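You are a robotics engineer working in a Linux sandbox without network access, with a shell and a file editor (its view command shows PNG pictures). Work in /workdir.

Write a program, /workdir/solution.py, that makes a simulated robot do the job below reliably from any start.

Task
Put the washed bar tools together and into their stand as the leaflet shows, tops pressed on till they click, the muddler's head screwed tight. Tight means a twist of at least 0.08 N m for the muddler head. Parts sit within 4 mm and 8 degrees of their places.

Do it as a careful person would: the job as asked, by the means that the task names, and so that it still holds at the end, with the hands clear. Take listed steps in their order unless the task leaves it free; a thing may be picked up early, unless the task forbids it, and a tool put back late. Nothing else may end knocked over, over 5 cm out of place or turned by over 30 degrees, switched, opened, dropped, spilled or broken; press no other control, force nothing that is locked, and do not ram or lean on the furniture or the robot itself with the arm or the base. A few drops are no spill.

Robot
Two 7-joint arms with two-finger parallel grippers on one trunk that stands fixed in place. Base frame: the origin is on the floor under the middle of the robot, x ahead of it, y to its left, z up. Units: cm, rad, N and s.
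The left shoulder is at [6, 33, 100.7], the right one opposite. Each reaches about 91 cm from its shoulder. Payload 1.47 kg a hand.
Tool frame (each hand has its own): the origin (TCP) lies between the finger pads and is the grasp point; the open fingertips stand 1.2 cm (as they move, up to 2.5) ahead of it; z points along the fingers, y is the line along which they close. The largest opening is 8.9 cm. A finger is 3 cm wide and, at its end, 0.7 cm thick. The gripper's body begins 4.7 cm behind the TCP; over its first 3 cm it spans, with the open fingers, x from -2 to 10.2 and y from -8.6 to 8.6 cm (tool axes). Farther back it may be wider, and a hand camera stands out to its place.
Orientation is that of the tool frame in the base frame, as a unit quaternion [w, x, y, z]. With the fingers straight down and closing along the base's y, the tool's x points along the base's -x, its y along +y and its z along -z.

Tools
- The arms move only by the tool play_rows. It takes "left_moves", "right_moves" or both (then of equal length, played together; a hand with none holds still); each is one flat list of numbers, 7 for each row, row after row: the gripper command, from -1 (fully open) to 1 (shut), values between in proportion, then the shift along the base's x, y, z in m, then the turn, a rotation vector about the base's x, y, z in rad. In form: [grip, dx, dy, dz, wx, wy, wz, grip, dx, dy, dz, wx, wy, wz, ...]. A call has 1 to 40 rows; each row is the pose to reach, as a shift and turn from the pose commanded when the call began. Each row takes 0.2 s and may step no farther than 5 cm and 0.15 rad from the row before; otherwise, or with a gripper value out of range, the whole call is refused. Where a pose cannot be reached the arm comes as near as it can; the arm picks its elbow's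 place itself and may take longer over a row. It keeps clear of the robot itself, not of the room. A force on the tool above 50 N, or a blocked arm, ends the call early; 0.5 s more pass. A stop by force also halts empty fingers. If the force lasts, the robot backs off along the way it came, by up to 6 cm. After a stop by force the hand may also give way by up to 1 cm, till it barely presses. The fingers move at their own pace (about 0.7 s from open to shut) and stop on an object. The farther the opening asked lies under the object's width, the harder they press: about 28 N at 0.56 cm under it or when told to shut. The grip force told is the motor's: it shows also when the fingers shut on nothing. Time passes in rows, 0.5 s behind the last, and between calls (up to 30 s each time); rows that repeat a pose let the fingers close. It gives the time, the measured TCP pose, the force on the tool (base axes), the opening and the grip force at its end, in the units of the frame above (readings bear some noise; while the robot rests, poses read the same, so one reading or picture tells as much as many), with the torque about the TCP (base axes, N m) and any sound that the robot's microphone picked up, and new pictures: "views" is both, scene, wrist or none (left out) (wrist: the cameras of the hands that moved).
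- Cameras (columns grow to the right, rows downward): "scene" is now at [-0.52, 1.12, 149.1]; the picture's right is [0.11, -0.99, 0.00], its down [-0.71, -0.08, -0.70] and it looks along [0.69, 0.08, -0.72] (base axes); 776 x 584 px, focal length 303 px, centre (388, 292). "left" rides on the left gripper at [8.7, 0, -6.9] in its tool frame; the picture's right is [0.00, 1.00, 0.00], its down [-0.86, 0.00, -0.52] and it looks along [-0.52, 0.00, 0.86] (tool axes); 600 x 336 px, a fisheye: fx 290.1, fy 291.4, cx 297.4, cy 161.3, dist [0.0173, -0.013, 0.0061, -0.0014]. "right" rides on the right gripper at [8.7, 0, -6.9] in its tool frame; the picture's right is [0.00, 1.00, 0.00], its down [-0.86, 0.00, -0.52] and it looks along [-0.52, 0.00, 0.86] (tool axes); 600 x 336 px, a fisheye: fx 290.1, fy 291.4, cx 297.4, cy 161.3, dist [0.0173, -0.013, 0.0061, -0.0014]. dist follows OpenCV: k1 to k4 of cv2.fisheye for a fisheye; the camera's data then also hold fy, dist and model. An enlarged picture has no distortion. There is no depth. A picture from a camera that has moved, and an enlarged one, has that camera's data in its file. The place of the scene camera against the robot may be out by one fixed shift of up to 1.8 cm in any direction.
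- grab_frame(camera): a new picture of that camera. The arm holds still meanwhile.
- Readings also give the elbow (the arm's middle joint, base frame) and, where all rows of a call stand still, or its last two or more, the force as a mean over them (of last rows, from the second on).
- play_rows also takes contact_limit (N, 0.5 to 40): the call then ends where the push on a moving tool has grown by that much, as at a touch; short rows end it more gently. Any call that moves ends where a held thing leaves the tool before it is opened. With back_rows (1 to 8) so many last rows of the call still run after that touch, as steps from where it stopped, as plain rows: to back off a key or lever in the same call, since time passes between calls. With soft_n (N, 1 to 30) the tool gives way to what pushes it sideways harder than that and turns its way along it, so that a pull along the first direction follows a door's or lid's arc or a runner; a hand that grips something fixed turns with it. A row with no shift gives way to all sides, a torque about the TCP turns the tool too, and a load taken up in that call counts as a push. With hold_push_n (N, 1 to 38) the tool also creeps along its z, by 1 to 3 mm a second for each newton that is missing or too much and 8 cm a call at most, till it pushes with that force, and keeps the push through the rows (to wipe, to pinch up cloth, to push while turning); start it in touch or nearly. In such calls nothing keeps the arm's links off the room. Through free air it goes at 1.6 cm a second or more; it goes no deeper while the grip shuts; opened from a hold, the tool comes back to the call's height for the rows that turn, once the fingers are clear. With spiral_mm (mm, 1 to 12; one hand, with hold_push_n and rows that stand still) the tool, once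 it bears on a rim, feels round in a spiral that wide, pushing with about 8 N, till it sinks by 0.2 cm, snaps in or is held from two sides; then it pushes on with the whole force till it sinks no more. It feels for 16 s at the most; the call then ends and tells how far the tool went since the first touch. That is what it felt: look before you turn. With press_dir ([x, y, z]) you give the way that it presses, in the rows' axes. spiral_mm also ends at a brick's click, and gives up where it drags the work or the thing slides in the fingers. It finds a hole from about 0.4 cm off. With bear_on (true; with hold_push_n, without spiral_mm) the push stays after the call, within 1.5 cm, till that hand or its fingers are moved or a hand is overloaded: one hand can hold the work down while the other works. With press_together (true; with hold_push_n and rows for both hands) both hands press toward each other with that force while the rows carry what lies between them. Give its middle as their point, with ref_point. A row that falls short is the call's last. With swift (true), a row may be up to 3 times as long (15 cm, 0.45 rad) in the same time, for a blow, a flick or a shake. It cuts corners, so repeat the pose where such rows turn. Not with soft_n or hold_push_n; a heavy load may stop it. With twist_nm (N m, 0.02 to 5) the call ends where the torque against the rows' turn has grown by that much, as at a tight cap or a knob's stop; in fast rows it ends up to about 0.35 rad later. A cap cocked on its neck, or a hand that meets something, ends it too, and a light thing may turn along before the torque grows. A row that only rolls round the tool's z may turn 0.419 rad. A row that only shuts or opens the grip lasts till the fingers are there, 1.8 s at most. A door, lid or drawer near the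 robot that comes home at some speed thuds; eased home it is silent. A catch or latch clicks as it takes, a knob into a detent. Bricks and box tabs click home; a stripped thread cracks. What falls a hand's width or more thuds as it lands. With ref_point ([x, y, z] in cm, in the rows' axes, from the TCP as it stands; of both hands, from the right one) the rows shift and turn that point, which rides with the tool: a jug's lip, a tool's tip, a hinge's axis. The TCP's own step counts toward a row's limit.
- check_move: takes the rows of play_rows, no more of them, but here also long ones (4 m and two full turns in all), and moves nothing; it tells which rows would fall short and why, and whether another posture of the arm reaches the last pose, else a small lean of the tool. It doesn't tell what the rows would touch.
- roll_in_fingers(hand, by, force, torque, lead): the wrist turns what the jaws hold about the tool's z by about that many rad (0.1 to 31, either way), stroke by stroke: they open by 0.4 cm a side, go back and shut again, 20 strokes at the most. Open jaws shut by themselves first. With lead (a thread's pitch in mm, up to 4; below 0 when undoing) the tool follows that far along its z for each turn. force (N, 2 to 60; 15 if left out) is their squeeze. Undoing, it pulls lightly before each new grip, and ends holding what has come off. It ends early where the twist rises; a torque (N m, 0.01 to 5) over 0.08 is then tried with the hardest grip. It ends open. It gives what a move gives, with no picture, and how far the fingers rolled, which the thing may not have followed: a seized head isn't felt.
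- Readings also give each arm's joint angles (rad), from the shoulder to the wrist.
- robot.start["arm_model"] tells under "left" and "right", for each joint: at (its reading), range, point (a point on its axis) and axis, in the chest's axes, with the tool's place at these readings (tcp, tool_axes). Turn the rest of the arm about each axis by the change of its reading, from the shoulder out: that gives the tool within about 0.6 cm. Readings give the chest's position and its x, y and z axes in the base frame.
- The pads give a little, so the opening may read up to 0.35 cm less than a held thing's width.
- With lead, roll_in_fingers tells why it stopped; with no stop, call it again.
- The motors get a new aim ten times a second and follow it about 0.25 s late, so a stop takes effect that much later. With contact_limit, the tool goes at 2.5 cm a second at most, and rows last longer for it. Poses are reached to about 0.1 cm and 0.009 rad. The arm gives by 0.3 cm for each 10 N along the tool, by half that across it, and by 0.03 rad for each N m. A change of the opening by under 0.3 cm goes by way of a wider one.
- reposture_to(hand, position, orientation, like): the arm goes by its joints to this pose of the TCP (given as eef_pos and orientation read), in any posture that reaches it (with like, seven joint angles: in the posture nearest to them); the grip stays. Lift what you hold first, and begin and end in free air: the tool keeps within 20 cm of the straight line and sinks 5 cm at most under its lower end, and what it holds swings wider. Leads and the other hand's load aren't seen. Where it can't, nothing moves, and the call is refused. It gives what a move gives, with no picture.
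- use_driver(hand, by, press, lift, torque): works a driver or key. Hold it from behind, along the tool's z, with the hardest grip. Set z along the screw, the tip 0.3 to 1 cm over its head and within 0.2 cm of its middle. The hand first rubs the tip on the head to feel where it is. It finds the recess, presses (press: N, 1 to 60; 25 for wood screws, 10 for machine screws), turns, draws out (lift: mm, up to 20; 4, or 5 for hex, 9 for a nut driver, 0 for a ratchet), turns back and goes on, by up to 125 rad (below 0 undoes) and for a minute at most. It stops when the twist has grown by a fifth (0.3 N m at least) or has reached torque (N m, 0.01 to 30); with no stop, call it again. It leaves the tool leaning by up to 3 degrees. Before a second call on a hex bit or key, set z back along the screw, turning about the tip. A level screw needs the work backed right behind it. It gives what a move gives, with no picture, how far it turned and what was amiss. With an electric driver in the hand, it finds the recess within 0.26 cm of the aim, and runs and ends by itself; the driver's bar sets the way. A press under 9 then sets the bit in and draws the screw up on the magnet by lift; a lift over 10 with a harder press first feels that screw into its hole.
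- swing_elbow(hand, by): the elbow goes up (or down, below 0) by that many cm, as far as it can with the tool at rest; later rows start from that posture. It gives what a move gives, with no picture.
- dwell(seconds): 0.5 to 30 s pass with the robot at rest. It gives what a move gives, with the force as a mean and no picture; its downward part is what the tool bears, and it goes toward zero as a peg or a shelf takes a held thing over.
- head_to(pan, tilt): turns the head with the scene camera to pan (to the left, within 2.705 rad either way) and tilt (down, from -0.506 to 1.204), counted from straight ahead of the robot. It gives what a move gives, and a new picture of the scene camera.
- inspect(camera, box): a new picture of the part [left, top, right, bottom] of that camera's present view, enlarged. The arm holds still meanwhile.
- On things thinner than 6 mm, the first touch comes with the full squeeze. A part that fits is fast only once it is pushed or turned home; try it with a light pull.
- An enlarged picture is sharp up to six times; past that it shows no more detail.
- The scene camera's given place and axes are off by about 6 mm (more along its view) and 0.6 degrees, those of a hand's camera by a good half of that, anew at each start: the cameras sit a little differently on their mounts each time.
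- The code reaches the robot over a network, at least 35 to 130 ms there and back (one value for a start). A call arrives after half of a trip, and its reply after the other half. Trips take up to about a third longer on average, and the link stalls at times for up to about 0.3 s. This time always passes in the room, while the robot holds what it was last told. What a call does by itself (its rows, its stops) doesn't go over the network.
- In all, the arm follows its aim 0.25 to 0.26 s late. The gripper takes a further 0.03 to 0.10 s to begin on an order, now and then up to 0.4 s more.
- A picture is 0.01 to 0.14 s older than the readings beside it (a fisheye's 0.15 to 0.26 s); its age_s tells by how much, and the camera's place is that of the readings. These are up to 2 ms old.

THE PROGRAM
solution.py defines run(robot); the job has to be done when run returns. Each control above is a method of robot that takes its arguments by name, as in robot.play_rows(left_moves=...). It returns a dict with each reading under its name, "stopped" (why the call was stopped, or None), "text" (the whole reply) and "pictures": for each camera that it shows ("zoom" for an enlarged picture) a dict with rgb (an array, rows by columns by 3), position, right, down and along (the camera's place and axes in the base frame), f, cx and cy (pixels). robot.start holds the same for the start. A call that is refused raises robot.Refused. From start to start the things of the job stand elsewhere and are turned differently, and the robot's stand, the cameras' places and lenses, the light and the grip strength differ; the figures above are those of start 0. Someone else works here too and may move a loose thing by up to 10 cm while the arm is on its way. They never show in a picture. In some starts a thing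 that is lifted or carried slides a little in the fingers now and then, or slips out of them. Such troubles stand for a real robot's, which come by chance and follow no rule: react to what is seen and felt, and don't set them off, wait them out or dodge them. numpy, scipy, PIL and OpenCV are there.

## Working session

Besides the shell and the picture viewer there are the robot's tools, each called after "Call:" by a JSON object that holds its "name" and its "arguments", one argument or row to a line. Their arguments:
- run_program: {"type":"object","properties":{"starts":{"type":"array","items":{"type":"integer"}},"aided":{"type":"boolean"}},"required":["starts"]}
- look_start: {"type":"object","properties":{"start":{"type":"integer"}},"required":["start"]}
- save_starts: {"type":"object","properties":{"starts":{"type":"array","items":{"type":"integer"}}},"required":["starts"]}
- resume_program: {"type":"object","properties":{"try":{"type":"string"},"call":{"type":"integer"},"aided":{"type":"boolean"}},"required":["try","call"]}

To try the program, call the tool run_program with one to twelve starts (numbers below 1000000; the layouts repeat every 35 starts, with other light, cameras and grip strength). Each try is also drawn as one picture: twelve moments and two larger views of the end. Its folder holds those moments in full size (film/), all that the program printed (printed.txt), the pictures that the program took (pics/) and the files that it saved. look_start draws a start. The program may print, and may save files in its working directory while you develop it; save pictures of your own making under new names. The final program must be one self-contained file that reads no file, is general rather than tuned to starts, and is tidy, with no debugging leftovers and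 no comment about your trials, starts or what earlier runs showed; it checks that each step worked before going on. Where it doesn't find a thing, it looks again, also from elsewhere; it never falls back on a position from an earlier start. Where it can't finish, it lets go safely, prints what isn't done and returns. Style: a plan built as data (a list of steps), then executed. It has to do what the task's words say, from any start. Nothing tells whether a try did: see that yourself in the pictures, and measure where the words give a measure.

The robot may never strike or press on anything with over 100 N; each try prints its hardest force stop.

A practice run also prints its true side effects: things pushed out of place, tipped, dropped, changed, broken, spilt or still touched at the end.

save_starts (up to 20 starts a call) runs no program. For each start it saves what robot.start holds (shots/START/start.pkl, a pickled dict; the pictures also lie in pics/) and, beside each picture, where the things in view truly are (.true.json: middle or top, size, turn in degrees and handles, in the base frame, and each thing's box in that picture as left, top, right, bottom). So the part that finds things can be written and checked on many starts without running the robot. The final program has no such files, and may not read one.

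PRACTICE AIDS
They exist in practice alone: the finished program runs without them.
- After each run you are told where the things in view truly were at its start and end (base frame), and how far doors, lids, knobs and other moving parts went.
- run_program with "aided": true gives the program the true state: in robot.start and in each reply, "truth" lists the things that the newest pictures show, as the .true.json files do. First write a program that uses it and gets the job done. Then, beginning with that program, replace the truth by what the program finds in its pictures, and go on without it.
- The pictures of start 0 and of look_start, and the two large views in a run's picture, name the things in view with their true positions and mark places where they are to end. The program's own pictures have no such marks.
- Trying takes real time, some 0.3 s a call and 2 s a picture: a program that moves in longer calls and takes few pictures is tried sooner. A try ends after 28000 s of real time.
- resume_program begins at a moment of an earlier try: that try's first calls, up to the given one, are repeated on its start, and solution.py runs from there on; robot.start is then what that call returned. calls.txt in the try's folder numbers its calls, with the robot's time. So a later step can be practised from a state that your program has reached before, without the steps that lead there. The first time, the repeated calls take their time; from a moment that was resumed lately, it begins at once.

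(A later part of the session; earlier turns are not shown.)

Call:
{"name": "run_program", "arguments": {
  "starts": [1,10,12,17,47,37,39,41,42,43],
  "aided": true
}}

```text
start 1: the program ran to its end; ended at 1280 s after 715 calls; force stops 0; side effects: none; picture: runs/019_start1/film.png
truly, at the start (base frame, cm): brass shaker body middle [69.1, 34.4, 84.9], turned 173.0 degrees; bitters bottle middle [49.5, 30.7, 84.8], turned 89.0 degrees; wooden muddler handle middle [65.3, 22.2, 86.9], turned -55.0 degrees; large thimble measure middle [44.3, 1.1, 83.3], turned 146.0 degrees; small thimble measure middle [67.8, -28.0, 82.7], turned -16.0 degrees; brass stirrer middle [60.5, -14.0, 89.9], turned -92.0 degrees; brass stirrer middle [60.2, -21.0, 89.9], turned -92.0 degrees; cocktail pick middle [55.0, -13.8, 85.1], turned -92.0 degrees; cocktail pick middle [49.6, -13.6, 85.1], turned -92.0 degrees; cocktail pick middle [54.7, -20.8, 85.1], turned -92.0 degrees; cocktail pick middle [49.3, -20.6, 85.1], turned -92.0 degrees; julep strainer middle [66.3, -17.7, 87.6], turned -92.0 degrees; lemon reamer middle [49.4, -28.0, 86.3], turned -127.0 degrees; brass strainer top middle [58.5, 30.3, 82.5], turned -130.0 degrees; brass shaker cap middle [46.5, 13.2, 81.0], turned 132.0 degrees; muddler head middle [53.7, 38.7, 81.3], turned -145.0 degrees
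truly, at the end (base frame, cm): brass shaker body middle [64.6, 14.0, 85.7], turned -176.0 degrees; bitters bottle middle [61.2, 6.8, 85.6], turned 82.0 degrees; wooden muddler handle middle [61.2, 0.4, 87.7], turned -90.0 degrees; large thimble measure middle [56.0, 15.0, 84.1], turned 166.0 degrees; small thimble measure middle [55.4, 9.8, 83.5], turned 36.0 degrees; brass stirrer middle [67.2, 0.0, 90.1], turned -90.0 degrees; brass stirrer middle [67.2, -5.5, 90.1], turned -91.0 degrees; cocktail pick middle [54.9, -2.5, 85.3], turned -79.0 degrees; cocktail pick middle [54.9, 4.7, 85.3], turned -77.0 degrees; cocktail pick middle [55.2, -6.2, 85.3], turned -104.0 degrees; cocktail pick middle [54.8, 1.3, 85.3], turned -159.0 degrees; julep strainer middle [67.2, 6.8, 87.8], turned -91.0 degrees; lemon reamer middle [61.2, -5.4, 87.1], turned -107.0 degrees; brass strainer top middle [64.6, 14.0, 92.3], turned -144.0 degrees; brass shaker cap middle [64.6, 14.0, 94.5], turned 140.0 degrees; muddler head middle [61.2, 0.4, 94.7], turned 117.0 degrees
#715 all done

start 10: the program ran to its end; ended at 1317 s after 739 calls; force stops 0; side effects: none; picture: runs/019_start10/film.png
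truly, at the start (base frame, cm): brass shaker body middle [73.7, 31.8, 84.9], turned -89.0 degrees; bitters bottle middle [72.2, 24.7, 84.8], turned -87.0 degrees; wooden muddler handle middle [62.9, 21.9, 86.9], turned -71.0 degrees; large thimble measure middle [63.8, -29.8, 83.3], turned -3.0 degrees; small thimble measure middle [55.6, -5.8, 82.7], turned -137.0 degrees; brass stirrer middle [72.2, -14.0, 89.9], turned -90.0 degrees; brass stirrer middle [72.2, -21.0, 89.9], turned -90.0 degrees; cocktail pick middle [66.7, -14.1, 85.1], turned -90.0 degrees; cocktail pick middle [61.3, -14.1, 85.1], turned -90.0 degrees; cocktail pick middle [66.7, -21.1, 85.1], turned -90.0 degrees; cocktail pick middle [61.3, -21.1, 85.1], turned -90.0 degrees; julep strainer middle [78.2, -17.5, 87.6], turned -90.0 degrees; lemon reamer middle [56.5, -27.8, 86.3], turned -118.0 degrees; brass strainer top middle [56.1, 24.4, 82.5], turned 89.0 degrees; brass shaker cap middle [59.5, 0.6, 81.0], turned -106.0 degrees; muddler head middle [55.0, 10.2, 81.3], turned -61.0 degrees
truly, at the end (base frame, cm): brass shaker body middle [74.5, 14.1, 85.7], turned -42.0 degrees; bitters bottle middle [71.2, 6.8, 85.6], turned -81.0 degrees; wooden muddler handle middle [71.1, 0.5, 87.7], turned -75.0 degrees; large thimble measure middle [66.0, 15.0, 84.1], turned 32.0 degrees; small thimble measure middle [65.5, 9.9, 83.5], turned -100.0 degrees; brass stirrer middle [77.3, 0.1, 90.1], turned -83.0 degrees; brass stirrer middle [77.3, -5.4, 90.1], turned -89.0 degrees; cocktail pick middle [65.0, -2.2, 85.3], turned -32.0 degrees; cocktail pick middle [64.9, 4.6, 85.3], turned -70.0 degrees; cocktail pick middle [64.9, -6.0, 85.3], turned -14.0 degrees; cocktail pick middle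 [64.9, 1.3, 85.3], turned -115.0 degrees; julep strainer middle [77.3, 6.8, 87.8], turned -95.0 degrees; lemon reamer middle [71.2, -5.3, 87.1], turned -101.0 degrees; brass strainer top middle [74.5, 14.1, 92.3], turned 84.0 degrees; brass shaker cap middle [74.5, 14.1, 94.5], turned -136.0 degrees; muddler head middle [71.1, 0.5, 94.7], turned -66.0 degrees
#324 the bottle left the fingers
#739 all done

start 12: the program ran to its end; ended at 1266 s after 721 calls; force stops 0; side effects: none; picture: runs/019_start12/film.png
truly, at the start (base frame, cm): brass shaker body middle [73.6, 29.0, 84.9], turned -29.0 degrees; bitters bottle middle [74.6, 38.9, 84.8], turned 79.0 degrees; wooden muddler handle middle [65.2, 20.9, 86.9], turned -81.0 degrees; large thimble measure middle [59.2, 9.7, 83.3], turned 4.0 degrees; small thimble measure middle [59.7, -4.5, 82.7], turned 58.0 degrees; brass stirrer middle [70.7, -17.1, 89.9], turned -94.0 degrees; brass stirrer middle [70.3, -24.1, 89.9], turned -94.0 degrees; cocktail pick middle [65.3, -16.8, 85.1], turned -94.0 degrees; cocktail pick middle [59.9, -16.5, 85.1], turned -94.0 degrees; cocktail pick middle [64.8, -23.8, 85.1], turned -94.0 degrees; cocktail pick middle [59.4, -23.4, 85.1], turned -94.0 degrees; julep strainer middle [76.5, -20.9, 87.6], turned -94.0 degrees; lemon reamer middle [55.2, 1.5, 86.3], turned -158.0 degrees; brass strainer top middle [63.5, 28.8, 82.5], turned -79.0 degrees; brass shaker cap middle [55.8, 22.3, 81.0], turned -85.0 degrees; muddler head middle [73.1, 21.5, 81.3], turned 172.0 degrees
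truly, at the end (base frame, cm): brass shaker body middle [74.7, 14.1, 85.7], turned -41.0 degrees; bitters bottle middle [71.2, 6.7, 85.6], turned 49.0 degrees; wooden muddler handle middle [71.1, 0.4, 87.7], turned -83.0 degrees; large thimble measure middle [66.1, 15.0, 84.1], turned 11.0 degrees; small thimble measure middle [65.3, 9.7, 83.5], turned 91.0 degrees; brass stirrer middle [77.7, 0.0, 90.2], turned -89.0 degrees; brass stirrer middle [77.3, -5.3, 90.1], turned -89.0 degrees; cocktail pick middle [64.8, -2.4, 85.3], turned -94.0 degrees; cocktail pick middle [64.8, 4.7, 85.3], turned -75.0 degrees; cocktail pick middle [65.2, -6.2, 85.3], turned 0.0 degrees; cocktail pick middle [64.8, 1.3, 85.3], turned -102.0 degrees; julep strainer middle [77.2, 6.7, 87.8], turned -90.0 degrees; lemon reamer middle [71.3, -5.4, 87.1], turned -169.0 degrees; brass strainer top middle [74.7, 14.1, 92.3], turned -91.0 degrees; brass shaker cap middle [74.7, 14.1, 94.5], turned -88.0 degrees; muddler head middle [71.1, 0.4, 94.7], turned -177.0 degrees
#86 no longer in place: red syrup
#721 all done

start 17: the program ran to its end; ended at 3754 s after 2521 calls; force stops 0; side effects: bt lid on the floor; picture: runs/019_start17/film.png
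truly, at the start (base frame, cm): brass shaker body middle [70.5, 21.7, 84.9], turned -98.0 degrees; bitters bottle middle [58.5, 11.4, 84.8], turned -102.0 degrees; wooden muddler handle middle [52.5, 12.2, 86.9], turned -111.0 degrees; large thimble measure middle [48.8, 6.8, 83.3], turned -20.0 degrees; small thimble measure middle [42.7, -14.1, 82.7], turned -174.0 degrees; brass stirrer middle [57.2, -29.0, 89.9], turned -90.0 degrees; brass stirrer middle [57.2, -36.0, 89.9], turned -90.0 degrees; cocktail pick middle [51.7, -29.1, 85.1], turned -90.0 degrees; cocktail pick middle [46.3, -29.1, 85.1], turned -90.0 degrees; cocktail pick middle [51.7, -36.1, 85.1], turned -90.0 degrees; cocktail pick middle [46.3, -36.1, 85.1], turned -90.0 degrees; julep strainer middle [63.2, -32.5, 87.6], turned -90.0 degrees; lemon reamer middle [58.7, -43.0, 86.3], turned 9.0 degrees; brass strainer top middle [44.9, 16.0, 82.5], turned -50.0 degrees; brass shaker cap middle [42.9, 6.6, 81.0], turned -96.0 degrees; muddler head middle [43.3, -20.4, 81.3], turned -102.0 degrees
truly, at the end (base frame, cm): brass shaker body middle [59.6, -0.9, 85.7], turned -121.0 degrees; bitters bottle middle [56.3, -8.3, 85.6], turned -89.0 degrees; wooden muddler handle middle [56.1, -14.7, 87.7], turned -90.0 degrees; large thimble measure middle [50.9, 0.0, 84.1], turned -24.0 degrees; small thimble measure middle [50.4, -5.2, 83.5], turned -139.0 degrees; brass stirrer middle [62.3, -15.1, 90.1], turned -91.0 degrees; brass stirrer middle [62.3, -20.5, 90.1], turned -89.0 degrees; cocktail pick middle [49.9, -17.2, 85.3], turned -12.0 degrees; cocktail pick middle [50.1, -10.3, 85.3], turned -67.0 degrees; cocktail pick middle [50.1, -21.2, 85.3], turned 8.0 degrees; cocktail pick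 middle [50.2, -13.9, 85.3], turned -105.0 degrees; julep strainer middle [62.2, -8.3, 87.8], turned 90.0 degrees; lemon reamer middle [56.1, -20.3, 87.1], turned 4.0 degrees; brass strainer top middle [59.6, -0.9, 92.3], turned -59.0 degrees; muddler head middle [56.1, -14.7, 94.7], turned -25.0 degrees; dasher top middle [56.3, -8.3, 91.3], turned -71.0 degrees
#129 the cap left the fingers
#364 the stirrer 2 does not go in
#548 the stirrer 2 does not go in
#735 the stirrer 2 does not go in
#917 the stirrer 2 does not go in
#1088 the stirrer 2 does not go in
#1274 the stirrer 2 does not go in
#1411 the hand finds no room to set the julep down
#1411 the hand finds no room to set the julep down
#1607 the stirrer 1 does not go in
#1747 the stirrer 1 does not go in
#2509 no grip on the cap keeps clear of the other things
#2521 not done: press_on cap

start 47: the program ran to its end; ended at 1247 s after 738 calls; force stops 0; side effects: none; picture: runs/019_start47/film.png
truly, at the start (base frame, cm): brass shaker body middle [73.6, 29.0, 84.9], turned -29.0 degrees; bitters bottle middle [74.6, 38.9, 84.8], turned 79.0 degrees; wooden muddler handle middle [65.2, 20.9, 86.9], turned -81.0 degrees; large thimble measure middle [59.2, 9.7, 83.3], turned 4.0 degrees; small thimble measure middle [59.7, -4.5, 82.7], turned 58.0 degrees; brass stirrer middle [70.7, -17.1, 89.9], turned -94.0 degrees; brass stirrer middle [70.3, -24.1, 89.9], turned -94.0 degrees; cocktail pick middle [65.3, -16.8, 85.1], turned -94.0 degrees; cocktail pick middle [59.9, -16.5, 85.1], turned -94.0 degrees; cocktail pick middle [64.8, -23.8, 85.1], turned -94.0 degrees; cocktail pick middle [59.4, -23.4, 85.1], turned -94.0 degrees; julep strainer middle [76.5, -20.9, 87.6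], turned -94.0 degrees; lemon reamer middle [55.2, 1.5, 86.3], turned -158.0 degrees; brass strainer top middle [63.5, 28.8, 82.5], turned -79.0 degrees; brass shaker cap middle [55.8, 22.3, 81.0], turned -85.0 degrees; muddler head middle [73.1, 21.5, 81.3], turned 172.0 degrees
truly, at the end (base frame, cm): brass shaker body middle [74.7, 14.1, 85.7], turned -43.0 degrees; bitters bottle middle [71.3, 6.8, 85.6], turned 53.0 degrees; wooden muddler handle middle [71.2, 0.4, 87.7], turned -82.0 degrees; large thimble measure middle [65.9, 15.0, 84.1], turned 10.0 degrees; small thimble measure middle [65.5, 9.8, 83.5], turned 95.0 degrees; brass stirrer middle [77.2, -0.1, 90.1], turned -89.0 degrees; brass stirrer middle [77.2, -5.4, 90.1], turned -89.0 degrees; cocktail pick middle [65.2, -2.2, 85.3], turned -94.0 degrees; cocktail pick middle [65.2, 4.9, 85.3], turned -75.0 degrees; cocktail pick middle [65.1, -5.9, 85.3], turned -15.0 degrees; cocktail pick middle [65.0, 1.4, 85.3], turned -117.0 degrees; julep strainer middle [77.3, 6.7, 87.8], turned -90.0 degrees; lemon reamer middle [71.3, -5.5, 87.1], turned -170.0 degrees; brass strainer top middle [74.7, 14.1, 92.3], turned -92.0 degrees; brass shaker cap middle [74.7, 14.1, 94.5], turned -89.0 degrees; muddler head middle [71.2, 0.4, 94.7], turned 169.0 degrees
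#94 the top is not where it was
#738 all done

start 37: the program ran to its end; ended at 1299 s after 738 calls; force stops 0; side effects: none; picture: runs/019_start37/film.png
truly, at the start (base frame, cm): brass shaker body middle [73.4, 35.6, 84.9], turned -123.0 degrees; bitters bottle middle [82.1, 39.9, 84.8], turned 151.0 degrees; wooden muddler handle middle [59.8, 23.3, 86.9], turned -79.0 degrees; large thimble measure middle [66.3, 26.2, 83.3], turned -35.0 degrees; small thimble measure middle [60.6, 29.3, 82.7], turned 26.0 degrees; brass stirrer middle [66.6, -15.1, 89.9], turned -93.0 degrees; brass stirrer middle [66.2, -22.1, 89.9], turned -93.0 degrees; cocktail pick middle [61.1, -14.9, 85.1], turned -93.0 degrees; cocktail pick middle [55.7, -14.6, 85.1], turned -93.0 degrees; cocktail pick middle [60.8, -21.9, 85.1], turned -93.0 degrees; cocktail pick middle [55.4, -21.6, 85.1], turned -93.0 degrees; julep strainer middle [72.4, -18.9, 87.6], turned -93.0 degrees; lemon reamer middle [61.2, -30.2, 86.3], turned -103.0 degrees; brass strainer top middle [50.3, 39.2, 82.5], turned -56.0 degrees; brass shaker cap middle [50.8, 16.9, 81.0], turned -110.0 degrees; muddler head middle [50.9, 10.2, 81.3], turned -42.0 degrees
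truly, at the end (base frame, cm): brass shaker body middle [69.5, 14.0, 85.7], turned -144.0 degrees; bitters bottle middle [66.2, 6.9, 85.6], turned 138.0 degrees; wooden muddler handle middle [66.1, 0.3, 87.7], turned -86.0 degrees; large thimble measure middle [60.9, 15.0, 84.1], turned -47.0 degrees; small thimble measure middle [60.3, 9.8, 83.5], turned 97.0 degrees; brass stirrer middle [72.2, 0.1, 90.1], turned -91.0 degrees; brass stirrer middle [72.1, -5.3, 90.1], turned -91.0 degrees; cocktail pick middle [59.9, -2.6, 85.3], turned -105.0 degrees; cocktail pick middle [60.1, 4.9, 85.3], turned -74.0 degrees; cocktail pick middle [59.9, -6.1, 85.3], turned -95.0 degrees; cocktail pick middle [59.8, 1.3, 85.3], turned -160.0 degrees; julep strainer middle [72.2, 6.8, 87.8], turned -90.0 degrees; lemon reamer middle [66.2, -5.4, 87.1], turned -81.0 degrees; brass strainer top middle [69.5, 14.0, 92.3], turned -81.0 degrees; brass shaker cap middle [69.5, 14.0, 94.5], turned -108.0 degrees; muddler head middle [66.1, 0.3, 94.7], turned -47.0 degrees
#738 all done

start 39: the program ran to its end; ended at 1454 s after 814 calls; force stops 0; side effects: none; picture: runs/019_start39/film.png
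truly, at the start (base frame, cm): brass shaker body middle [74.5, 14.0, 84.9], turned -12.0 degrees; bitters bottle middle [90.0, 25.0, 84.8], turned -139.0 degrees; wooden muddler handle middle [58.9, 11.2, 86.9], turned -94.0 degrees; large thimble measure middle [58.3, -7.9, 83.3], turned -138.0 degrees; small thimble measure middle [66.0, 26.9, 82.7], turned -75.0 degrees; brass stirrer middle [69.9, -26.4, 89.9], turned -91.0 degrees; brass stirrer middle [69.8, -33.4, 89.9], turned -91.0 degrees; cocktail pick middle [64.4, -26.4, 85.1], turned -91.0 degrees; cocktail pick middle [59.0, -26.3, 85.1], turned -91.0 degrees; cocktail pick middle [64.3, -33.4, 85.1], turned -91.0 degrees; cocktail pick middle [58.9, -33.3, 85.1], turned -91.0 degrees; julep strainer middle [75.8, -30.0, 87.6], turned -91.0 degrees; lemon reamer middle [66.6, -40.7, 86.3], turned 100.0 degrees; brass strainer top middle [60.4, 18.7, 82.5], turned -60.0 degrees; brass shaker cap middle [56.7, 6.4, 81.0], turned 94.0 degrees; muddler head middle [55.0, 29.3, 81.3], turned 160.0 degrees
truly, at the end (base frame, cm): brass shaker body middle [74.5, 3.9, 85.7], turned -19.0 degrees; bitters bottle middle [71.1, -3.3, 85.6], turned -167.0 degrees; wooden muddler handle middle [71.1, -9.6, 87.7], turned -89.0 degrees; large thimble measure middle [66.1, 4.9, 84.1], turned -132.0 degrees; small thimble measure middle [65.4, -0.2, 83.5], turned -61.0 degrees; brass stirrer middle [77.1, -9.9, 90.1], turned -89.0 degrees; brass stirrer middle [77.2, -15.4, 90.1], turned -90.0 degrees; cocktail pick middle [65.2, -12.4, 85.3], turned -75.0 degrees; cocktail pick middle [65.2, -5.3, 85.3], turned -70.0 degrees; cocktail pick middle [65.2, -16.1, 85.3], turned 7.0 degrees; cocktail pick middle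 [64.9, -8.7, 85.3], turned -155.0 degrees; julep strainer middle [77.2, -3.2, 87.8], turned -90.0 degrees; lemon reamer middle [71.2, -15.5, 87.1], turned 122.0 degrees; brass strainer top middle [74.5, 3.9, 92.3], turned -54.0 degrees; brass shaker cap middle [74.5, 3.9, 94.5], turned 24.0 degrees; muddler head middle [71.1, -9.6, 94.7], turned 116.0 degrees
#362 the left hand stopped: stopped in row 1 (left hand): the arm was blocked (forearm on something outside); the commanded pose is now the measured one
#814 all done

start 41: the program ran to its end; ended at 1266 s after 746 calls; force stops 0; side effects: none; picture: runs/019_start41/film.png
truly, at the start (base frame, cm): brass shaker body middle [80.0, 31.2, 84.9], turned -29.0 degrees; bitters bottle middle [60.7, 32.3, 84.8], turned -27.0 degrees; wooden muddler handle middle [49.7, 12.7, 86.9], turned -115.0 degrees; large thimble measure middle [54.9, 2.7, 83.3], turned -179.0 degrees; small thimble measure middle [57.3, -33.7, 82.7], turned 96.0 degrees; brass stirrer middle [64.8, -19.1, 89.9], turned -88.0 degrees; brass stirrer middle [65.0, -26.1, 89.9], turned -88.0 degrees; cocktail pick middle [59.3, -19.3, 85.1], turned -88.0 degrees; cocktail pick middle [53.9, -19.5, 85.1], turned -88.0 degrees; cocktail pick middle [59.5, -26.3, 85.1], turned -88.0 degrees; cocktail pick middle [54.1, -26.5, 85.1], turned -88.0 degrees; julep strainer middle [70.9, -22.4, 87.6], turned -88.0 degrees; lemon reamer middle [49.4, -7.7, 86.3], turned -170.0 degrees; brass strainer top middle [52.1, 33.0, 82.5], turned -121.0 degrees; brass shaker cap middle [49.1, 7.2, 81.0], turned -88.0 degrees; muddler head middle [47.9, -0.6, 81.3], turned -122.0 degrees
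truly, at the end (base frame, cm): brass shaker body middle [69.6, 8.9, 85.7], turned -49.0 degrees; bitters bottle middle [66.3, 1.8, 85.6], turned -57.0 degrees; wooden muddler handle middle [66.1, -4.6, 87.7], turned -158.0 degrees; large thimble measure middle [60.9, 9.9, 84.1], turned -166.0 degrees; small thimble measure middle [60.3, 4.7, 83.5], turned 132.0 degrees; brass stirrer middle [72.1, -5.0, 90.1], turned -91.0 degrees; brass stirrer middle [72.1, -10.4, 90.1], turned -93.0 degrees; cocktail pick middle [59.8, -7.5, 85.3], turned -72.0 degrees; cocktail pick middle [59.9, -0.3, 85.3], turned -70.0 degrees; cocktail pick middle [60.0, -11.1, 85.3], turned -91.0 degrees; cocktail pick middle [59.8, -3.7, 85.3], turned -155.0 degrees; julep strainer middle [72.3, 1.8, 87.8], turned -97.0 degrees; lemon reamer middle [66.2, -10.4, 87.1], turned -179.0 degrees; brass strainer top middle [69.6, 8.9, 92.3], turned -157.0 degrees; brass shaker cap middle [69.6, 8.9, 94.5], turned -153.0 degrees; muddler head middle [66.1, -4.6, 94.7], turned -140.0 degrees
#310 no longer in place: red syrup
#746 all done

start 42: the program ran to its end; ended at 1485 s after 814 calls; force stops 0; side effects: none; picture: runs/019_start42/film.png
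truly, at the start (base frame, cm): brass shaker body middle [74.2, 26.6, 84.9], turned 96.0 degrees; bitters bottle middle [76.0, 7.6, 84.8], turned -66.0 degrees; wooden muddler handle middle [59.8, 10.7, 86.9], turned -92.0 degrees; large thimble measure middle [65.1, 15.2, 83.3], turned 168.0 degrees; small thimble measure middle [55.5, -10.9, 82.7], turned 57.0 degrees; brass stirrer middle [69.9, -30.5, 89.9], turned -91.0 degrees; brass stirrer middle [69.8, -37.5, 89.9], turned -91.0 degrees; cocktail pick middle [64.4, -30.5, 85.1], turned -91.0 degrees; cocktail pick middle [59.0, -30.4, 85.1], turned -91.0 degrees; cocktail pick middle [64.4, -37.5, 85.1], turned -91.0 degrees; cocktail pick middle [59.0, -37.4, 85.1], turned -91.0 degrees; julep strainer middle [75.9, -34.0, 87.6], turned -91.0 degrees; lemon reamer middle [56.2, -46.0, 86.3], turned -93.0 degrees; brass strainer top middle [52.5, 20.8, 82.5], turned 8.0 degrees; brass shaker cap middle [55.1, 4.5, 81.0], turned -66.0 degrees; muddler head middle [54.5, -24.8, 81.3], turned 20.0 degrees
truly, at the end (base frame, cm): brass shaker body middle [74.5, -1.2, 85.7], turned 1.0 degrees; bitters bottle middle [71.2, -8.3, 85.6], turned -61.0 degrees; wooden muddler handle middle [71.1, -14.5, 87.7], turned -131.0 degrees; large thimble measure middle [66.0, 0.0, 84.1], turned -133.0 degrees; small thimble measure middle [65.4, -5.2, 83.5], turned 88.0 degrees; brass stirrer middle [77.2, -15.0, 90.1], turned -90.0 degrees; brass stirrer middle [77.1, -20.4, 90.1], turned -89.0 degrees; cocktail pick middle [65.0, -17.6, 85.3], turned -15.0 degrees; cocktail pick middle [64.8, -10.3, 85.3], turned -69.0 degrees; cocktail pick middle [65.2, -21.0, 85.3], turned -143.0 degrees; cocktail pick middle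 [64.9, -13.7, 85.3], turned -154.0 degrees; julep strainer middle [77.1, -8.2, 87.8], turned -90.0 degrees; lemon reamer middle [71.3, -20.4, 87.1], turned -68.0 degrees; brass strainer top middle [74.5, -1.2, 92.3], turned -4.0 degrees; brass shaker cap middle [74.5, -1.2, 94.5], turned -77.0 degrees; muddler head middle [71.1, -14.5, 94.7], turned 116.0 degrees
#55 no longer in place: red syrup
#110 no longer in place: handle
#221 no longer in place: small thimble
#229 no longer in place: large thimble
#568 the large thimble is the other way round
#814 all done

start 43: the program ran to its end; ended at 1217 s after 713 calls; force stops 0; side effects: none; picture: runs/019_start43/film.png
truly, at the start (base frame, cm): brass shaker body middle [65.2, 25.0, 84.9], turned 87.0 degrees; bitters bottle middle [63.3, 17.2, 84.8], turned -158.0 degrees; wooden muddler handle middle [46.4, 7.4, 86.9], turned -125.0 degrees; large thimble measure middle [53.4, 21.2, 83.3], turned -135.0 degrees; small thimble measure middle [53.9, -35.5, 82.7], turned -137.0 degrees; brass stirrer middle [60.6, -21.0, 89.9], turned -95.0 degrees; brass stirrer middle [60.1, -27.9, 89.9], turned -95.0 degrees; cocktail pick middle [55.2, -20.6, 85.1], turned -95.0 degrees; cocktail pick middle [49.8, -20.2, 85.1], turned -95.0 degrees; cocktail pick middle [54.6, -27.6, 85.1], turned -95.0 degrees; cocktail pick middle [49.2, -27.1, 85.1], turned -95.0 degrees; julep strainer middle [66.3, -24.9, 87.6], turned -95.0 degrees; lemon reamer middle [44.9, -11.4, 86.3], turned -26.0 degrees; brass strainer top middle [54.1, 30.4, 82.5], turned -106.0 degrees; brass shaker cap middle [45.7, 30.9, 81.0], turned -48.0 degrees; muddler head middle [62.5, 35.5, 81.3], turned -67.0 degrees
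truly, at the end (base frame, cm): brass shaker body middle [64.5, 9.0, 85.7], turned 73.0 degrees; bitters bottle middle [61.2, 1.9, 85.6], turned -157.0 degrees; wooden muddler handle middle [61.2, -4.6, 87.7], turned -158.0 degrees; large thimble measure middle [56.0, 10.1, 84.1], turned -145.0 degrees; small thimble measure middle [55.3, 4.7, 83.5], turned -81.0 degrees; brass stirrer middle [67.2, -5.0, 90.1], turned -89.0 degrees; brass stirrer middle [67.2, -10.4, 90.1], turned -89.0 degrees; cocktail pick middle [55.1, -7.4, 85.3], turned -83.0 degrees; cocktail pick middle [55.1, -0.3, 85.3], turned -74.0 degrees; cocktail pick middle [55.2, -11.2, 85.3], turned -14.0 degrees; cocktail pick middle [54.9, -3.6, 85.3], turned -159.0 degrees; julep strainer middle [67.3, 1.8, 87.8], turned -90.0 degrees; lemon reamer middle [61.1, -10.4, 87.1], turned -32.0 degrees; brass strainer top middle [64.5, 9.0, 92.3], turned -140.0 degrees; brass shaker cap middle [64.5, 9.0, 94.5], turned -67.0 degrees; muddler head middle [61.2, -4.6, 94.7], turned 171.0 degrees
#90 no longer in place: red syrup
#713 all done
```

```bash
cd /workdir/runs; grep -n "" 019_start17/trace.txt | sed -n 20,140p | cut -c1-230
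```

```text
20:      pick 3 [51.81 -28.97 80.60] tilt 2.0 yaw -0
21:      pick 4 [51.67 -36.01 80.60] tilt 1.3 yaw -0
22:      red syrup [50.99 29.93 80.00] tilt 0.0 yaw 0
23:      green syrup [42.53 32.44 80.00] tilt 0.0 yaw 0
24:      carafe [75.94 6.91 80.00] tilt 0.0 yaw 0
25:      kettle [81.55 -18.71 80.00] tilt 0.0 yaw 0
26:      cup 1 [48.13 -64.23 80.00] tilt 0.0 yaw 0
27:      cup 2 [66.30 -60.00 80.00] tilt 0.0 yaw 0 (275s)
28:#51 t62 ===== put body
29:#51 t62 transfer body left p30 h-10 r1.6 o7.5 -> left p30 h-32 r1.6 o7.5 (1s)
30:#58 t103 confirm body [70.53 21.66 80.00] tilt 0.0 yaw 0 score 0.96 TRUE d[ 0.03 -0.04  0.  ] yaw -8.0 {'tilt': 0} stand [56.17 -8.24] (4s)
31:#63 t110 close_on body gap 5.59 of 5.66 F[ 0.1  0.3 -0.1] (4s)
32:#69 t127 in hand body [59.56 -1.14 86.43] tilt 0.4 yaw -22 moved [ 0.01 -0.04 -0.  ] score 0.85 n2 TRUE d[ 0.07 -0.01  0.03] yaw -31.0 {'tilt': 0}
33:#73 t136    play_rows left {'contact_limit': 3} [] stopped in row 27 (left hand): the force on the tool changed by as much as was asked; the  [59.44, -0.83, 88.96] F [-0.4, -0.9, -0.2] T [-0.11, -0.02, -0.04] g 5.59
34:#73 t136 lower body True short 0.02 off [0.02 0.1 ] (10s)
35:#77 t140 confirm body [59.46 -0.87 80.80] tilt 1.1 yaw -22 score 0.94 TRUE d[-0.06 -0.02 -0.  ] yaw -31.0 {'tilt': 0} stand [56.2  -8.25] (3s)
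36:#81 t146 ===== press_on top
37:#81 t146 transfer top left p25 h-24 r1.6 o4.3 -> left p25 h-32 r1.6 o4.3 (1s)
38:#88 t159 confirm top [44.97 15.93 80.00] tilt 0.0 yaw 0 score 0.81 TRUE d[ 0.07 -0.07  0.05] yaw 40.0 {'tilt': 0} stand [56.17 -8.24] (3s)
39:#93 t164 close_on top gap 2.60 of 2.54 F[ 0.4  0.1 -0.5] (1s)
40:#99 t184 in hand top [59.53 -0.99 92.88] tilt 0.0 yaw -9 moved [-0.02 -0.03 -0.  ] score 0.74 n2 TRUE d[ 0.03 -0.09 -0.07] yaw 31.0 {'tilt': 1}
41:#104 t191    play_rows left {'contact_limit': 3} ['heard: snap'] stopped in row 13 (left hand): the force on the tool changed by as much as was asked; the  [59.6, -0.79, 96.47] F [0.1, -0.6, -0.4] T [0.01, -0.08, 0.03] g 2.6
42:#104 t191 lower top True short -0.01 off [0.1  0.02] (6s)
43:#109 t195 confirm top [59.53 -0.89 89.70] tilt 1.4 yaw -9 score 0.86 TRUE d[-0.03 -0.04 -0.05] yaw 31.0 {'tilt': 0} stand [56.19 -8.24] (4s)
44:#113 t200 ===== press_on cap
45:#113 t200 transfer cap left p25 h-6 r1.6 o4.9 -> left p25 h-32 r1.6 o4.9 (0s)
46:#120 t216 confirm cap [42.89 6.52 80.00] tilt 0.0 yaw 0 score 0.84 TRUE d[-0.01 -0.08  0.05] yaw -6.0 {'tilt': 0} stand [56.17 -8.24] (4s)
47:#127 t223 close_on cap gap 3.20 of 3.14 F[-0.1  0.6 -0.8] (1s)
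48:#129 t229    play_rows left {'contact_limit': 4} [] stopped in row 4 (left hand): the held thing left the tool; the commanded pose is now the  [42.78, 6.63, 93.2] F [-0.2, 0.2, -0.3] T [0.01, 0.03, 0.05] g 0.0
49:#129 t229 PRINT the cap left the fingers
50:#130 t233    play_rows left {} ['heard: thud']  [38.02, 47.97, 114.16] F [0.8, 0.0, 0.4] T [-0.01, -0.01, -0.01] g 0.0
51:#146 t259 fit_fallen cap at [42.5  6.2 82.5] views 3: [36.63 -3.26 79.73] tilt 1.8 yaw -0 score 0.02 (6s)
52:#157 t284 fit_fallen cap at [58.  -2.5 82.5] views 3: [56.16 -8.16 82.52] tilt 20.9 yaw -255 score 0.40 (6s)
53:#170 t312 fit_fallen cap at [43.   6.6 82.5] views 3: [42.89 6.43 90.07] tilt 5.8 yaw -0 score 0.02 (6s)
54:#170 t312 hunt cap None  (142s)
55:#170 t312 identify [('cap', 'None', False)] (1s)
56:#183 t342 fit_fallen cap at [42.5  6.2 82.5] views 3: [33.60 8.39 79.89] tilt 6.7 yaw -0 score 0.08 (7s)
57:#194 t368 fit_fallen cap at [58.  -2.5 82.5] views 3: [55.73 -7.89 83.16] tilt 17.3 yaw -52 score 0.39 (7s)
58:#207 t396 fit_fallen cap at [43.   6.6 82.5] views 3: [43.10 6.66 90.08] tilt 4.1 yaw -0 score 0.03 (6s)
59:#207 t396 hunt cap None  (154s)
60:#221 t417 identify [('cap', 'None', False)] (3s)
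61:#235 t437 identify [('cap', 'None', False)] (4s)
62:#235 t437 ===== put stirrer 2
63:#235 t437 transfer stirrer 2 right p33 h-0 r1.5 o2.3 -> right p33 h-0 r1.6 o1.7 (0s)
64:#242 t452 confirm stirrer 2 [57.12 -36.00 80.60] tilt 0.2 yaw -0 score 0.74 TRUE d[-0.06  0.03  0.05] yaw 0.0 {'tilt': 0} stand [56.17 -8.24] (4s)
65:#248 t460 close_on stirrer 2 gap 0.60 of 0.54 F[-0.2 -0.2 -0.1] (2s)
66:#254 t476 in hand stirrer 2 [61.93 -20.31 86.40] tilt 1.2 yaw -3 moved [-0.3   0.17  0.  ] score 0.74 n2 TRUE d[-0.19  0.11 -0.05] yaw 0.0 {'tilt': 0}
67:#261 t484    play_rows right {'contact_limit': 3} [] stopped in row 6 (right hand): the force on the tool changed by as much as was asked; the  [61.79, -20.4, 96.27] F [0.4, 0.1, 1.4] T [0.0, 0.04, 0.01] g 0.6
68:#261 t484 lower stirrer 2 False short 3.17 off [-0.02  0.06] (4s)
69:#266 t488 in hand stirrer 2 [62.19 -20.38 86.36] tilt 0.2 yaw 0 moved [-0.06  0.01  0.  ] score 0.73 n20 TRUE d[-0.18  0.14  0.01] yaw 3.0 {'tilt': 1}
70:#273 t497    play_rows right {'contact_limit': 3} [] stopped in row 5 (right hand): the force on the tool changed by as much as was asked; the  [61.84, -20.42, 96.25] F [-0.9, -0.1, 0.4] T [0.04, -0.02, 0.03] g 0.6
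71:#273 t497 lower stirrer 2 False short 3.15 off [0.09 0.04] (3s)
72:#278 t502 in hand stirrer 2 [62.17 -20.38 86.40] tilt 0.2 yaw 0 moved [-0.   -0.04 -0.  ] score 0.72 n20 TRUE d[-0.27  0.03 -0.05] yaw 3.0 {'tilt': 2}
73:#285 t510    play_rows right {'contact_limit': 3} [] stopped in row 5 (right hand): the force on the tool changed by as much as was asked; the  [61.9, -20.59, 96.27] F [0.2, 0.3, 0.7] T [0.01, 0.0, -0.01] g 0.6
74:#285 t510 lower stirrer 2 False short 3.17 off [ 0.05 -0.07] (3s)
75:#290 t515 in hand stirrer 2 [62.22 -20.41 86.33] tilt 0.2 yaw 1 moved [-0.02  0.04  0.  ] score 0.73 n2 TRUE d[-0.2   0.11 -0.02] yaw 3.0 {'tilt': 2}
76:#293 t519    play_rows right {'contact_limit': 3} [] stopped in row 6 (right hand): the force on the tool changed by as much as was asked; the  [61.68, -20.57, 96.28] F [-0.6, -1.2, -0.8] T [-0.02, 0.04, -0.01] g 0.6
77:#293 t519 lower stirrer 2 False short 3.18 off [-0.21 -0.1 ] (3s)
78:#298 t523 in hand stirrer 2 [62.24 -20.38 86.45] tilt 0.2 yaw -2 moved [-0.01 -0.01 -0.  ] score 0.72 n20 TRUE d[-0.18  0.13  0.  ] yaw 1.0 {'tilt': 2}
79:#305 t531    play_rows right {'contact_limit': 3} [] stopped in row 4 (right hand): the force on the tool changed by as much as was asked; the  [62.0, -20.34, 96.3] F [-0.5, -0.3, 0.0] T [-0.02, 0.01, 0.02] g 0.6
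80:#305 t531 lower stirrer 2 False short 3.20 off [0.1  0.11] (3s)
81:#310 t536 in hand stirrer 2 [62.17 -20.28 86.43] tilt 0.4 yaw 1 moved [0.   0.02 0.  ] score 0.72 n2 TRUE d[-0.26  0.16 -0.02] yaw 3.0 {'tilt': 2}
82:#317 t543    play_rows right {'contact_limit': 3} [] stopped in row 5 (right hand): the force on the tool changed by as much as was asked; the  [62.01, -20.46, 96.28] F [-1.0, 0.2, -0.3] T [0.0, -0.01, 0.01] g 0.6
83:#317 t543 lower stirrer 2 False short 3.18 off [0.15 0.02] (3s)
84:#322 t548 in hand stirrer 2 [62.15 -20.38 86.49] tilt 0.1 yaw -1 moved [-0.01  0.01  0.  ] score 0.73 n2 TRUE d[-0.27  0.13 -0.06] yaw 2.0 {'tilt': 2}
85:#329 t555    play_rows right {'contact_limit': 3} [] stopped in row 5 (right hand): the force on the tool changed by as much as was asked; the  [62.02, -20.41, 96.25] F [0.5, -0.8, 0.4] T [-0.02, 0.02, -0.01] g 0.6
86:#329 t555 lower stirrer 2 False short 3.15 off [0.17 0.13] (3s)
87:#335 t560 in hand stirrer 2 [62.21 -20.35 86.42] tilt 0.2 yaw -0 moved [-0.06 -0.01  0.  ] score 0.72 n20 TRUE d[-0.28  0.08 -0.03] yaw 2.0 {'tilt': 2}
88:#342 t569    play_rows right {'contact_limit': 3} [] stopped in row 5 (right hand): the force on the tool changed by as much as was asked; the  [61.62, -20.62, 96.27] F [-0.3, 0.2, -0.8] T [0.02, -0.03, 0.05] g 0.6
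89:#342 t569 lower stirrer 2 False short 3.18 off [-0.12 -0.18] (4s)
90:#347 t574 in hand stirrer 2 [62.10 -20.34 86.38] tilt 0.3 yaw 1 moved [ 0.02  0.   -0.  ] score 0.71 n20 TRUE d[-0.28  0.12 -0.07] yaw 2.0 {'tilt': 1}
91:#354 t582    play_rows right {'contact_limit': 3} [] stopped in row 5 (right hand): the force on the tool changed by as much as was asked; the  [61.98, -20.57, 96.26] F [1.0, 0.0, 0.6] T [0.02, -0.05, 0.0] g 0.6
92:#354 t582 lower stirrer 2 False short 3.16 off [ 0.14 -0.03] (3s)
93:#359 t587 in hand stirrer 2 [62.24 -20.33 86.31] tilt 0.2 yaw 1 moved [ 0.05 -0.06  0.  ] score 0.74 n2 TRUE d[-0.19  0.15 -0.04] yaw 2.0 {'tilt': 1}
94:#363 t591    play_rows right {'contact_limit': 3} [] stopped in row 5 (right hand): the force on the tool changed by as much as was asked; the  [61.84, -20.45, 96.27] F [-0.2, 0.5, 0.5] T [0.0, -0.01, 0.04] g 0.6
95:#363 t591 lower stirrer 2 False short 3.17 off [-0.04  0.08] (3s)
96:#364 t594 PRINT the stirrer 2 does not go in
97:#369 t606 in hand stirrer 2 [57.36 -36.07 86.16] tilt 0.5 yaw 0 moved [ 0.12 -0.    0.  ] score 0.75 n2 TRUE d[-0.12  0.14  0.01] yaw 1.0 {'tilt': 1}
98:#376 t614    play_rows right {'contact_limit': 3} [] stopped in row 5 (right hand): the force on the tool changed by as much as was asked; the  [56.76, -36.06, 96.08] F [0.6, -0.5, 0.9] T [0.03, -0.03, 0.01] g 0.6
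99:#376 t614 lower stirrer 2 False short 3.18 off [-0.04  0.01] (4s)
100:#381 t618 in hand stirrer 2 [57.19 -35.96 86.25] tilt 0.1 yaw 1 moved [ 0.05  0.02 -0.  ] score 0.76 n2 TRUE d[-0.1   0.12 -0.  ] yaw 1.0 {'tilt': 1}
101:#388 t625    play_rows right {'contact_limit': 3} [] stopped in row 5 (right hand): the force on the tool changed by as much as was asked; the  [56.73, -36.11, 96.07] F [0.3, 0.2, -0.3] T [-0.01, 0.03, -0.03] g 0.6
102:#388 t625 lower stirrer 2 False short 3.17 off [ 0.01 -0.01] (3s)
103:#393 t630 in hand stirrer 2 [57.28 -35.99 86.21] tilt 0.2 yaw -0 moved [ 0.03 -0.06  0.  ] score 0.77 n2 TRUE d[-0.16  0.12 -0.04] yaw 1.0 {'tilt': 1}
104:#397 t634    play_rows right {'contact_limit': 3} [] stopped in row 4 (right hand): the force on the tool changed by as much as was asked; the  [56.94, -35.99, 96.08] F [0.4, -0.3, 0.0] T [0.0, 0.01, -0.03] g 0.6
105:#397 t634 lower stirrer 2 False short 3.18 off [0.13 0.11] (3s)
106:#402 t639 in hand stirrer 2 [57.11 -36.07 86.22] tilt 0.1 yaw 0 moved [-0.02  0.06  0.15] score 0.78 n2 TRUE d[-0.17  0.12  0.07] yaw 1.0 {'tilt': 1}
107:#407 t644    play_rows right {'contact_limit': 3} [] stopped in row 4 (right hand): the force on the tool changed by as much as was asked; the  [56.72, -36.0, 96.06] F [0.1, -0.3, -0.2] T [-0.01, 0.01, 0.0] g 0.6
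108:#407 t644 lower stirrer 2 False short 3.20 off [0.03 0.12] (4s)
109:#412 t649 in hand stirrer 2 [57.14 -36.02 86.02] tilt 0.1 yaw 2 moved [-0.02 -0.04  0.  ] score 0.76 n2 TRUE d[-0.14  0.09  0.07] yaw 1.0 {'tilt': 1}
110:#418 t660    play_rows right {'contact_limit': 3} [] stopped in row 27 (right hand): the force on the tool changed by as much as was asked; the [56.71, -36.02, 92.88] F [-0.3, 0.0, 0.9] T [-0.01, 0.03, 0.0] g 0.6
111:#418 t660 lower stirrer 2 True short 0.02 off [-0.05  0.11] (16s)
112:#422 t663 confirm stirrer 2 [57.18 -35.97 80.60] tilt 0.4 yaw -1 score 0.71 TRUE d[-0.08  0.08  0.05] yaw -1.0 {'tilt': 0} stand [56.19 -8.18] (4s)
113:#426 t667 identify [('cap', 'None', False)] (1s)
114:#426 t667 ===== put stirrer 2
115:#426 t667 transfer stirrer 2 right p33 h-1 r1.3 o2.3 -> right p33 h-0 r1.6 o1.7 (1s)
116:#433 t680 confirm stirrer 2 [57.15 -36.00 80.60] tilt 0.4 yaw -1 score 0.70 TRUE d[-0.11  0.04  0.05] yaw -1.0 {'tilt': 0} stand [56.17 -8.24] (4s)
117:#440 t688 close_on stirrer 2 gap 0.61 of 0.54 F[ 1.3 -0.1 -0.1] (2s)
118:#446 t705 in hand stirrer 2 [61.90 -20.31 86.51] tilt 1.1 yaw -3 moved [-0.26  0.18  0.  ] score 0.67 n20 TRUE d[-0.23  0.12 -0.04] yaw 0.0 {'tilt': 0}
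119:#450 t711    play_rows right {'contact_limit': 3} [] stopped in row 4 (right hand): the force on the tool changed by as much as was asked; the  [61.67, -20.56, 96.3] F [-0.3, -0.5, 1.4] T [0.02, -0.03, 0.02] g 0.61
120:#450 t711 lower stirrer 2 False short 3.19 off [-0.12 -0.09] (3s)
121:#456 t716 in hand stirrer 2 [62.07 -20.34 86.42] tilt 0.5 yaw 1 moved [-0.07 -0.01  0.  ] score 0.74 n2 TRUE d[-0.25  0.07 -0.03] yaw 4.0 {'tilt': 1}
122:#464 t725    play_rows right {'contact_limit': 3} [] stopped in row 5 (right hand): the force on the tool changed by as much as was asked; the  [61.73, -20.64, 96.31] F [0.3, 0.3, 0.4] T [-0.02, 0.01, 0.0] g 0.61
123:#464 t725 lower stirrer 2 False short 3.20 off [-0.04 -0.08] (3s)
124:#469 t729 in hand stirrer 2 [62.14 -20.47 86.43] tilt 0.2 yaw 0 moved [-0.06  0.02  0.  ] score 0.72 n2 TRUE d[-0.23  0.14 -0.02] yaw 3.0 {'tilt': 1}
125:#474 t734    play_rows right {'contact_limit': 3} [] stopped in row 5 (right hand): the force on the tool changed by as much as was asked; the  [61.8, -20.43, 96.3] F [-0.6, -0.6, 0.8] T [-0.01, -0.03, -0.01] g 0.61
126:#474 t734 lower stirrer 2 False short 3.19 off [0.1  0.07] (3s)
127:#479 t739 in hand stirrer 2 [62.22 -20.34 86.48] tilt 0.2 yaw -1 moved [0.03 0.04 0.  ] score 0.72 n20 TRUE d[-0.24  0.16  0.03] yaw 2.0 {'tilt': 1}
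128:#486 t748    play_rows right {'contact_limit': 3} [] stopped in row 5 (right hand): the force on the tool changed by as much as was asked; the  [61.76, -20.5, 96.3] F [1.2, -0.1, 0.0] T [0.01, -0.02, -0.02] g 0.61
129:#486 t748 lower stirrer 2 False short 3.19 off [0.01 0.02] (3s)
130:#491 t752 in hand stirrer 2 [62.14 -20.42 86.37] tilt 0.3 yaw 2 moved [ 0.03 -0.07 -0.  ] score 0.74 n2 TRUE d[-0.23  0.11  0.02] yaw 2.0 {'tilt': 1}
131:#495 t757    play_rows right {'contact_limit': 3} [] stopped in row 5 (right hand): the force on the tool changed by as much as was asked; the  [61.72, -20.44, 96.31] F [-0.3, 0.1, 0.1] T [-0.01, 0.02, 0.02] g 0.61
132:#495 t757 lower stirrer 2 False short 3.20 off [-0.    0.04] (3s)
133:#500 t761 in hand stirrer 2 [62.11 -20.36 86.40] tilt 0.0 yaw 0 moved [ 0.03 -0.01  0.  ] score 0.73 n2 TRUE d[-0.19  0.15 -0.05] yaw 0.0 {'tilt': 1}
134:#504 t766    play_rows right {'contact_limit': 3} [] stopped in row 5 (right hand): the force on the tool changed by as much as was asked; the  [61.85, -20.54, 96.31] F [0.4, 0.1, 0.5] T [0.01, 0.0, 0.06] g 0.61
135:#504 t766 lower stirrer 2 False short 3.20 off [ 0.15 -0.06] (4s)
136:#509 t770 in hand stirrer 2 [62.09 -20.32 86.34] tilt 0.3 yaw 1 moved [-0.1  -0.02 -0.  ] score 0.73 n2 TRUE d[-0.16  0.1  -0.01] yaw 0.0 {'tilt': 1}
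137:#513 t775    play_rows right {'contact_limit': 3} [] stopped in row 3 (right hand): the force on the tool changed by as much as was asked; the  [61.99, -20.52, 96.3] F [1.4, 0.5, 0.2] T [-0.01, -0.04, -0.03] g 0.61
138:#513 t775 lower stirrer 2 False short 3.19 off [0.22 0.05] (3s)
139:#518 t780 in hand stirrer 2 [62.27 -20.47 86.32] tilt 0.2 yaw 0 moved [0.09 0.02 0.  ] score 0.72 n20 TRUE d[-0.15  0.16 -0.03] yaw -1.0 {'tilt': 1}
140:#525 t788    play_rows right {'contact_limit': 3} [] stopped in row 4 (right hand): the force on the tool changed by as much as was asked; the  [61.63, -20.68, 96.3] F [0.0, 0.2, 0.2] T [0.01, 0.0, 0.01] g 0.61
```

```bash
cd /workdir/runs; grep -n -B12 -A14 "forearm" 019_start39/trace.txt | cut -c1-260 | head -60; echo; head -30 019_start39/trace.txt | cut -c1-120
```

```text
96-#316 t530 transfer handle left p30 h-22 r1.6 o4.0 -> left p30 h-18 r1.6 o3.4 (0s)
97-#323 t539 confirm handle [58.89 11.18 80.00] tilt 0.0 yaw 0 score 0.89 TRUE d[-0.01 -0.02  0.  ] yaw -4.0 {'tilt': 0} stand [71.15 -3.2 ] (3s)
98-#329 t546 close_on handle gap 2.20 of 2.20 F[-0.1 -0.6  0.5] (2s)
99-#335 t563 in hand handle [71.08 -9.56 86.49] tilt 0.6 yaw 4 moved [-0.01  0.02  0.  ] score 0.84 n2 TRUE d[-0.05  0.07 -0.01] yaw 1.0 {'tilt': 1}
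100-#342 t574    play_rows left {'contact_limit': 3} [] stopped in row 28 (left hand): the force on the tool changed by as much as was asked; the  [70.76, -9.6, 92.77] F [0.8, 0.2, 0.0] T [0.01, -0.03, -0.03] g 2.2
101-#342 t574 lower handle True short 0.02 off [ 0.05 -0.13] (10s)
102-#346 t578 confirm handle [71.19 -9.69 80.80] tilt 0.1 yaw 4 score 0.91 TRUE d[-0. -0.  0.] yaw 1.0 {'tilt': 0} stand [71.18 -3.22] (3s)
103-#350 t584 ===== put bottle
104-#350 t584 transfer bottle NONE (4s)
105-#350 t584 transfer bottle NONE (3s)
106-#350 t584 rescue bottle [90.02 25.13 80.00] tilt 0.0 yaw 0 left p45 h-30 r1.6 o5.6 -> left p45 h-14 r1.1 o5.0 m0.8 w3.80 stand (33s)
107-#357 t626 confirm bottle [89.96 25.05 80.00] tilt 0.0 yaw 0 score 0.79 TRUE d[-0.04  0.05  0.  ] yaw -49.0 {'tilt': 0} stand [71.15 -3.2 ] (4s)
108:#362 t633    play_rows left {} [] stopped in row 1 (left hand): the arm was blocked (forearm on something outside); the comm [90.15, 25.61, 89.58] F [0.4, 0.7, -0.8] T [0.02, 0.05, 0.0] g 5.56
109:#362 t633 PRINT the left hand stopped: stopped in row 1 (left hand): the arm was blocked (forearm on something outside); the commanded pose is now the measured one
110-#368 t640 ===== put bottle
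111-#368 t640 transfer bottle NONE (4s)
112-#368 t640 transfer bottle NONE (4s)
113-#368 t640 rescue bottle [89.96 25.05 80.00] tilt 0.0 yaw 0 left p45 h0 r1.5 o3.9 -> left p45 h-29 r1.6 o3.3 m0.4 w2.10 stand (33s)
114-#375 t681 confirm bottle [89.97 25.10 80.00] tilt 0.0 yaw 0 score 0.89 TRUE d[-0.03  0.1   0.  ] yaw -49.0 {'tilt': 0} stand [71.15 -3.2 ] (3s)
115-#380 t687 close_on bottle gap 2.06 of 2.10 F[-0.3 -0.6  0.3] (2s)
116-#386 t718 in hand bottle [71.10 -3.36 86.47] tilt 0.7 yaw -29 moved [-0.1  -0.03  0.08] score 0.76 n20 TRUE d[ 0.02 -0.01  0.07] yaw -78.0 {'tilt': 1}
117-#389 t727    play_rows left {'contact_limit': 3} [] stopped in row 26 (left hand): the force on the tool changed by as much as was asked; the  [69.48, -2.33, 90.89] F [0.8, -0.4, 0.2] T [0.0, -0.09, -0.02] g 2.06
118-#389 t727 lower bottle True short 0.10 off [-0.06 -0.06] (12s)
119-#393 t730 confirm bottle [71.08 -3.20 80.80] tilt 0.3 yaw -29 score 0.92 TRUE d[-0.01 -0.02 -0.  ] yaw -77.0 {'tilt': 0} stand [71.19 -3.2 ] (3s)
120-#397 t736 ===== press_on pourer
121-#397 t736 transfer pourer right p20 h8 r1.4 o3.8 -> right p20 h25 r1.6 o3.2 (0s)
122-#405 t748 confirm pourer [53.54 -26.19 82.50] tilt 0.9 yaw -1 score 0.53  stand [71.15 -3.2 ] (4s)
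123-#410 t754 close_on pourer gap 2.08 of 2.04 F[ 0.2 -0.2 -0.8] (1s)

#51 t61 identify ['pick 4'] (121s)
#51 t61 survey 
      stand [71.15 -3.20 84.00] tilt 0.0 yaw -0
      rack [75.83 -29.97 83.80] tilt 0.0 yaw -1
      body [74.48 14.00 80.00] tilt 0.0 yaw 0
      top [60.33 18.78 80.00] tilt 0.0 yaw 0
      cap [56.65 6.40 80.00] tilt 0.0 yaw 0
      bottle [90.02 25.13 80.00] tilt 0.0 yaw 0
      handle [58.92 11.19 80.00] tilt 0.0 yaw 0
      head [54.94 29.46 80.00] tilt 0.0 yaw 0
      reamer [66.54 -40.78 80.00] tilt 0.0 yaw 0
      large thimble [58.29 -7.97 80.00] tilt 0.0 yaw 0
      small thimble [65.98 26.98 80.00] tilt 0.0 yaw 0
      stirrer 1 [69.86 -26.39 80.60] tilt 0.0 yaw 2
      stirrer 2 [69.74 -33.36 80.60] tilt 0.2 yaw -0
      julep [75.79 -29.99 80.60] tilt 0.4 yaw -1
      pourer [53.85 -26.23 82.50] tilt 0.1 yaw -1
      pick 1 [58.98 -26.26 80.60] tilt 1.5 yaw -1
      pick 2 [58.87 -33.24 80.60] tilt 0.8 yaw -1
      pick 3 [64.50 -26.29 80.60] tilt 2.1 yaw -1
      pick 4 None
      red syrup [66.28 35.24 80.00] tilt 0.0 yaw 0
      green syrup [57.60 37.67 80.00] tilt 0.0 yaw 0
      carafe [90.98 12.01 80.00] tilt 0.0 yaw 0
      kettle [96.52 -13.61 80.00] tilt 0.0 yaw 0
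      cup 1 [63.18 -59.38 80.00] tilt 0.0 yaw 0
      cup 2 [81.30 -54.88 80.00] tilt 0.0 yaw 0 (262s)
#51 t61 ===== put body
#51 t61 transfer body left p30 h-16 r1.6 o7.5 -> left p30 h-23 r1.6 o7.5 (1s)
#58 t103 confirm body [74.47 14.03 80.00] tilt 0.0 yaw 0 score 0.76 TRUE d[-0.03  0.03  0.  ] yaw 78.0 {'tilt': 0} stand
```

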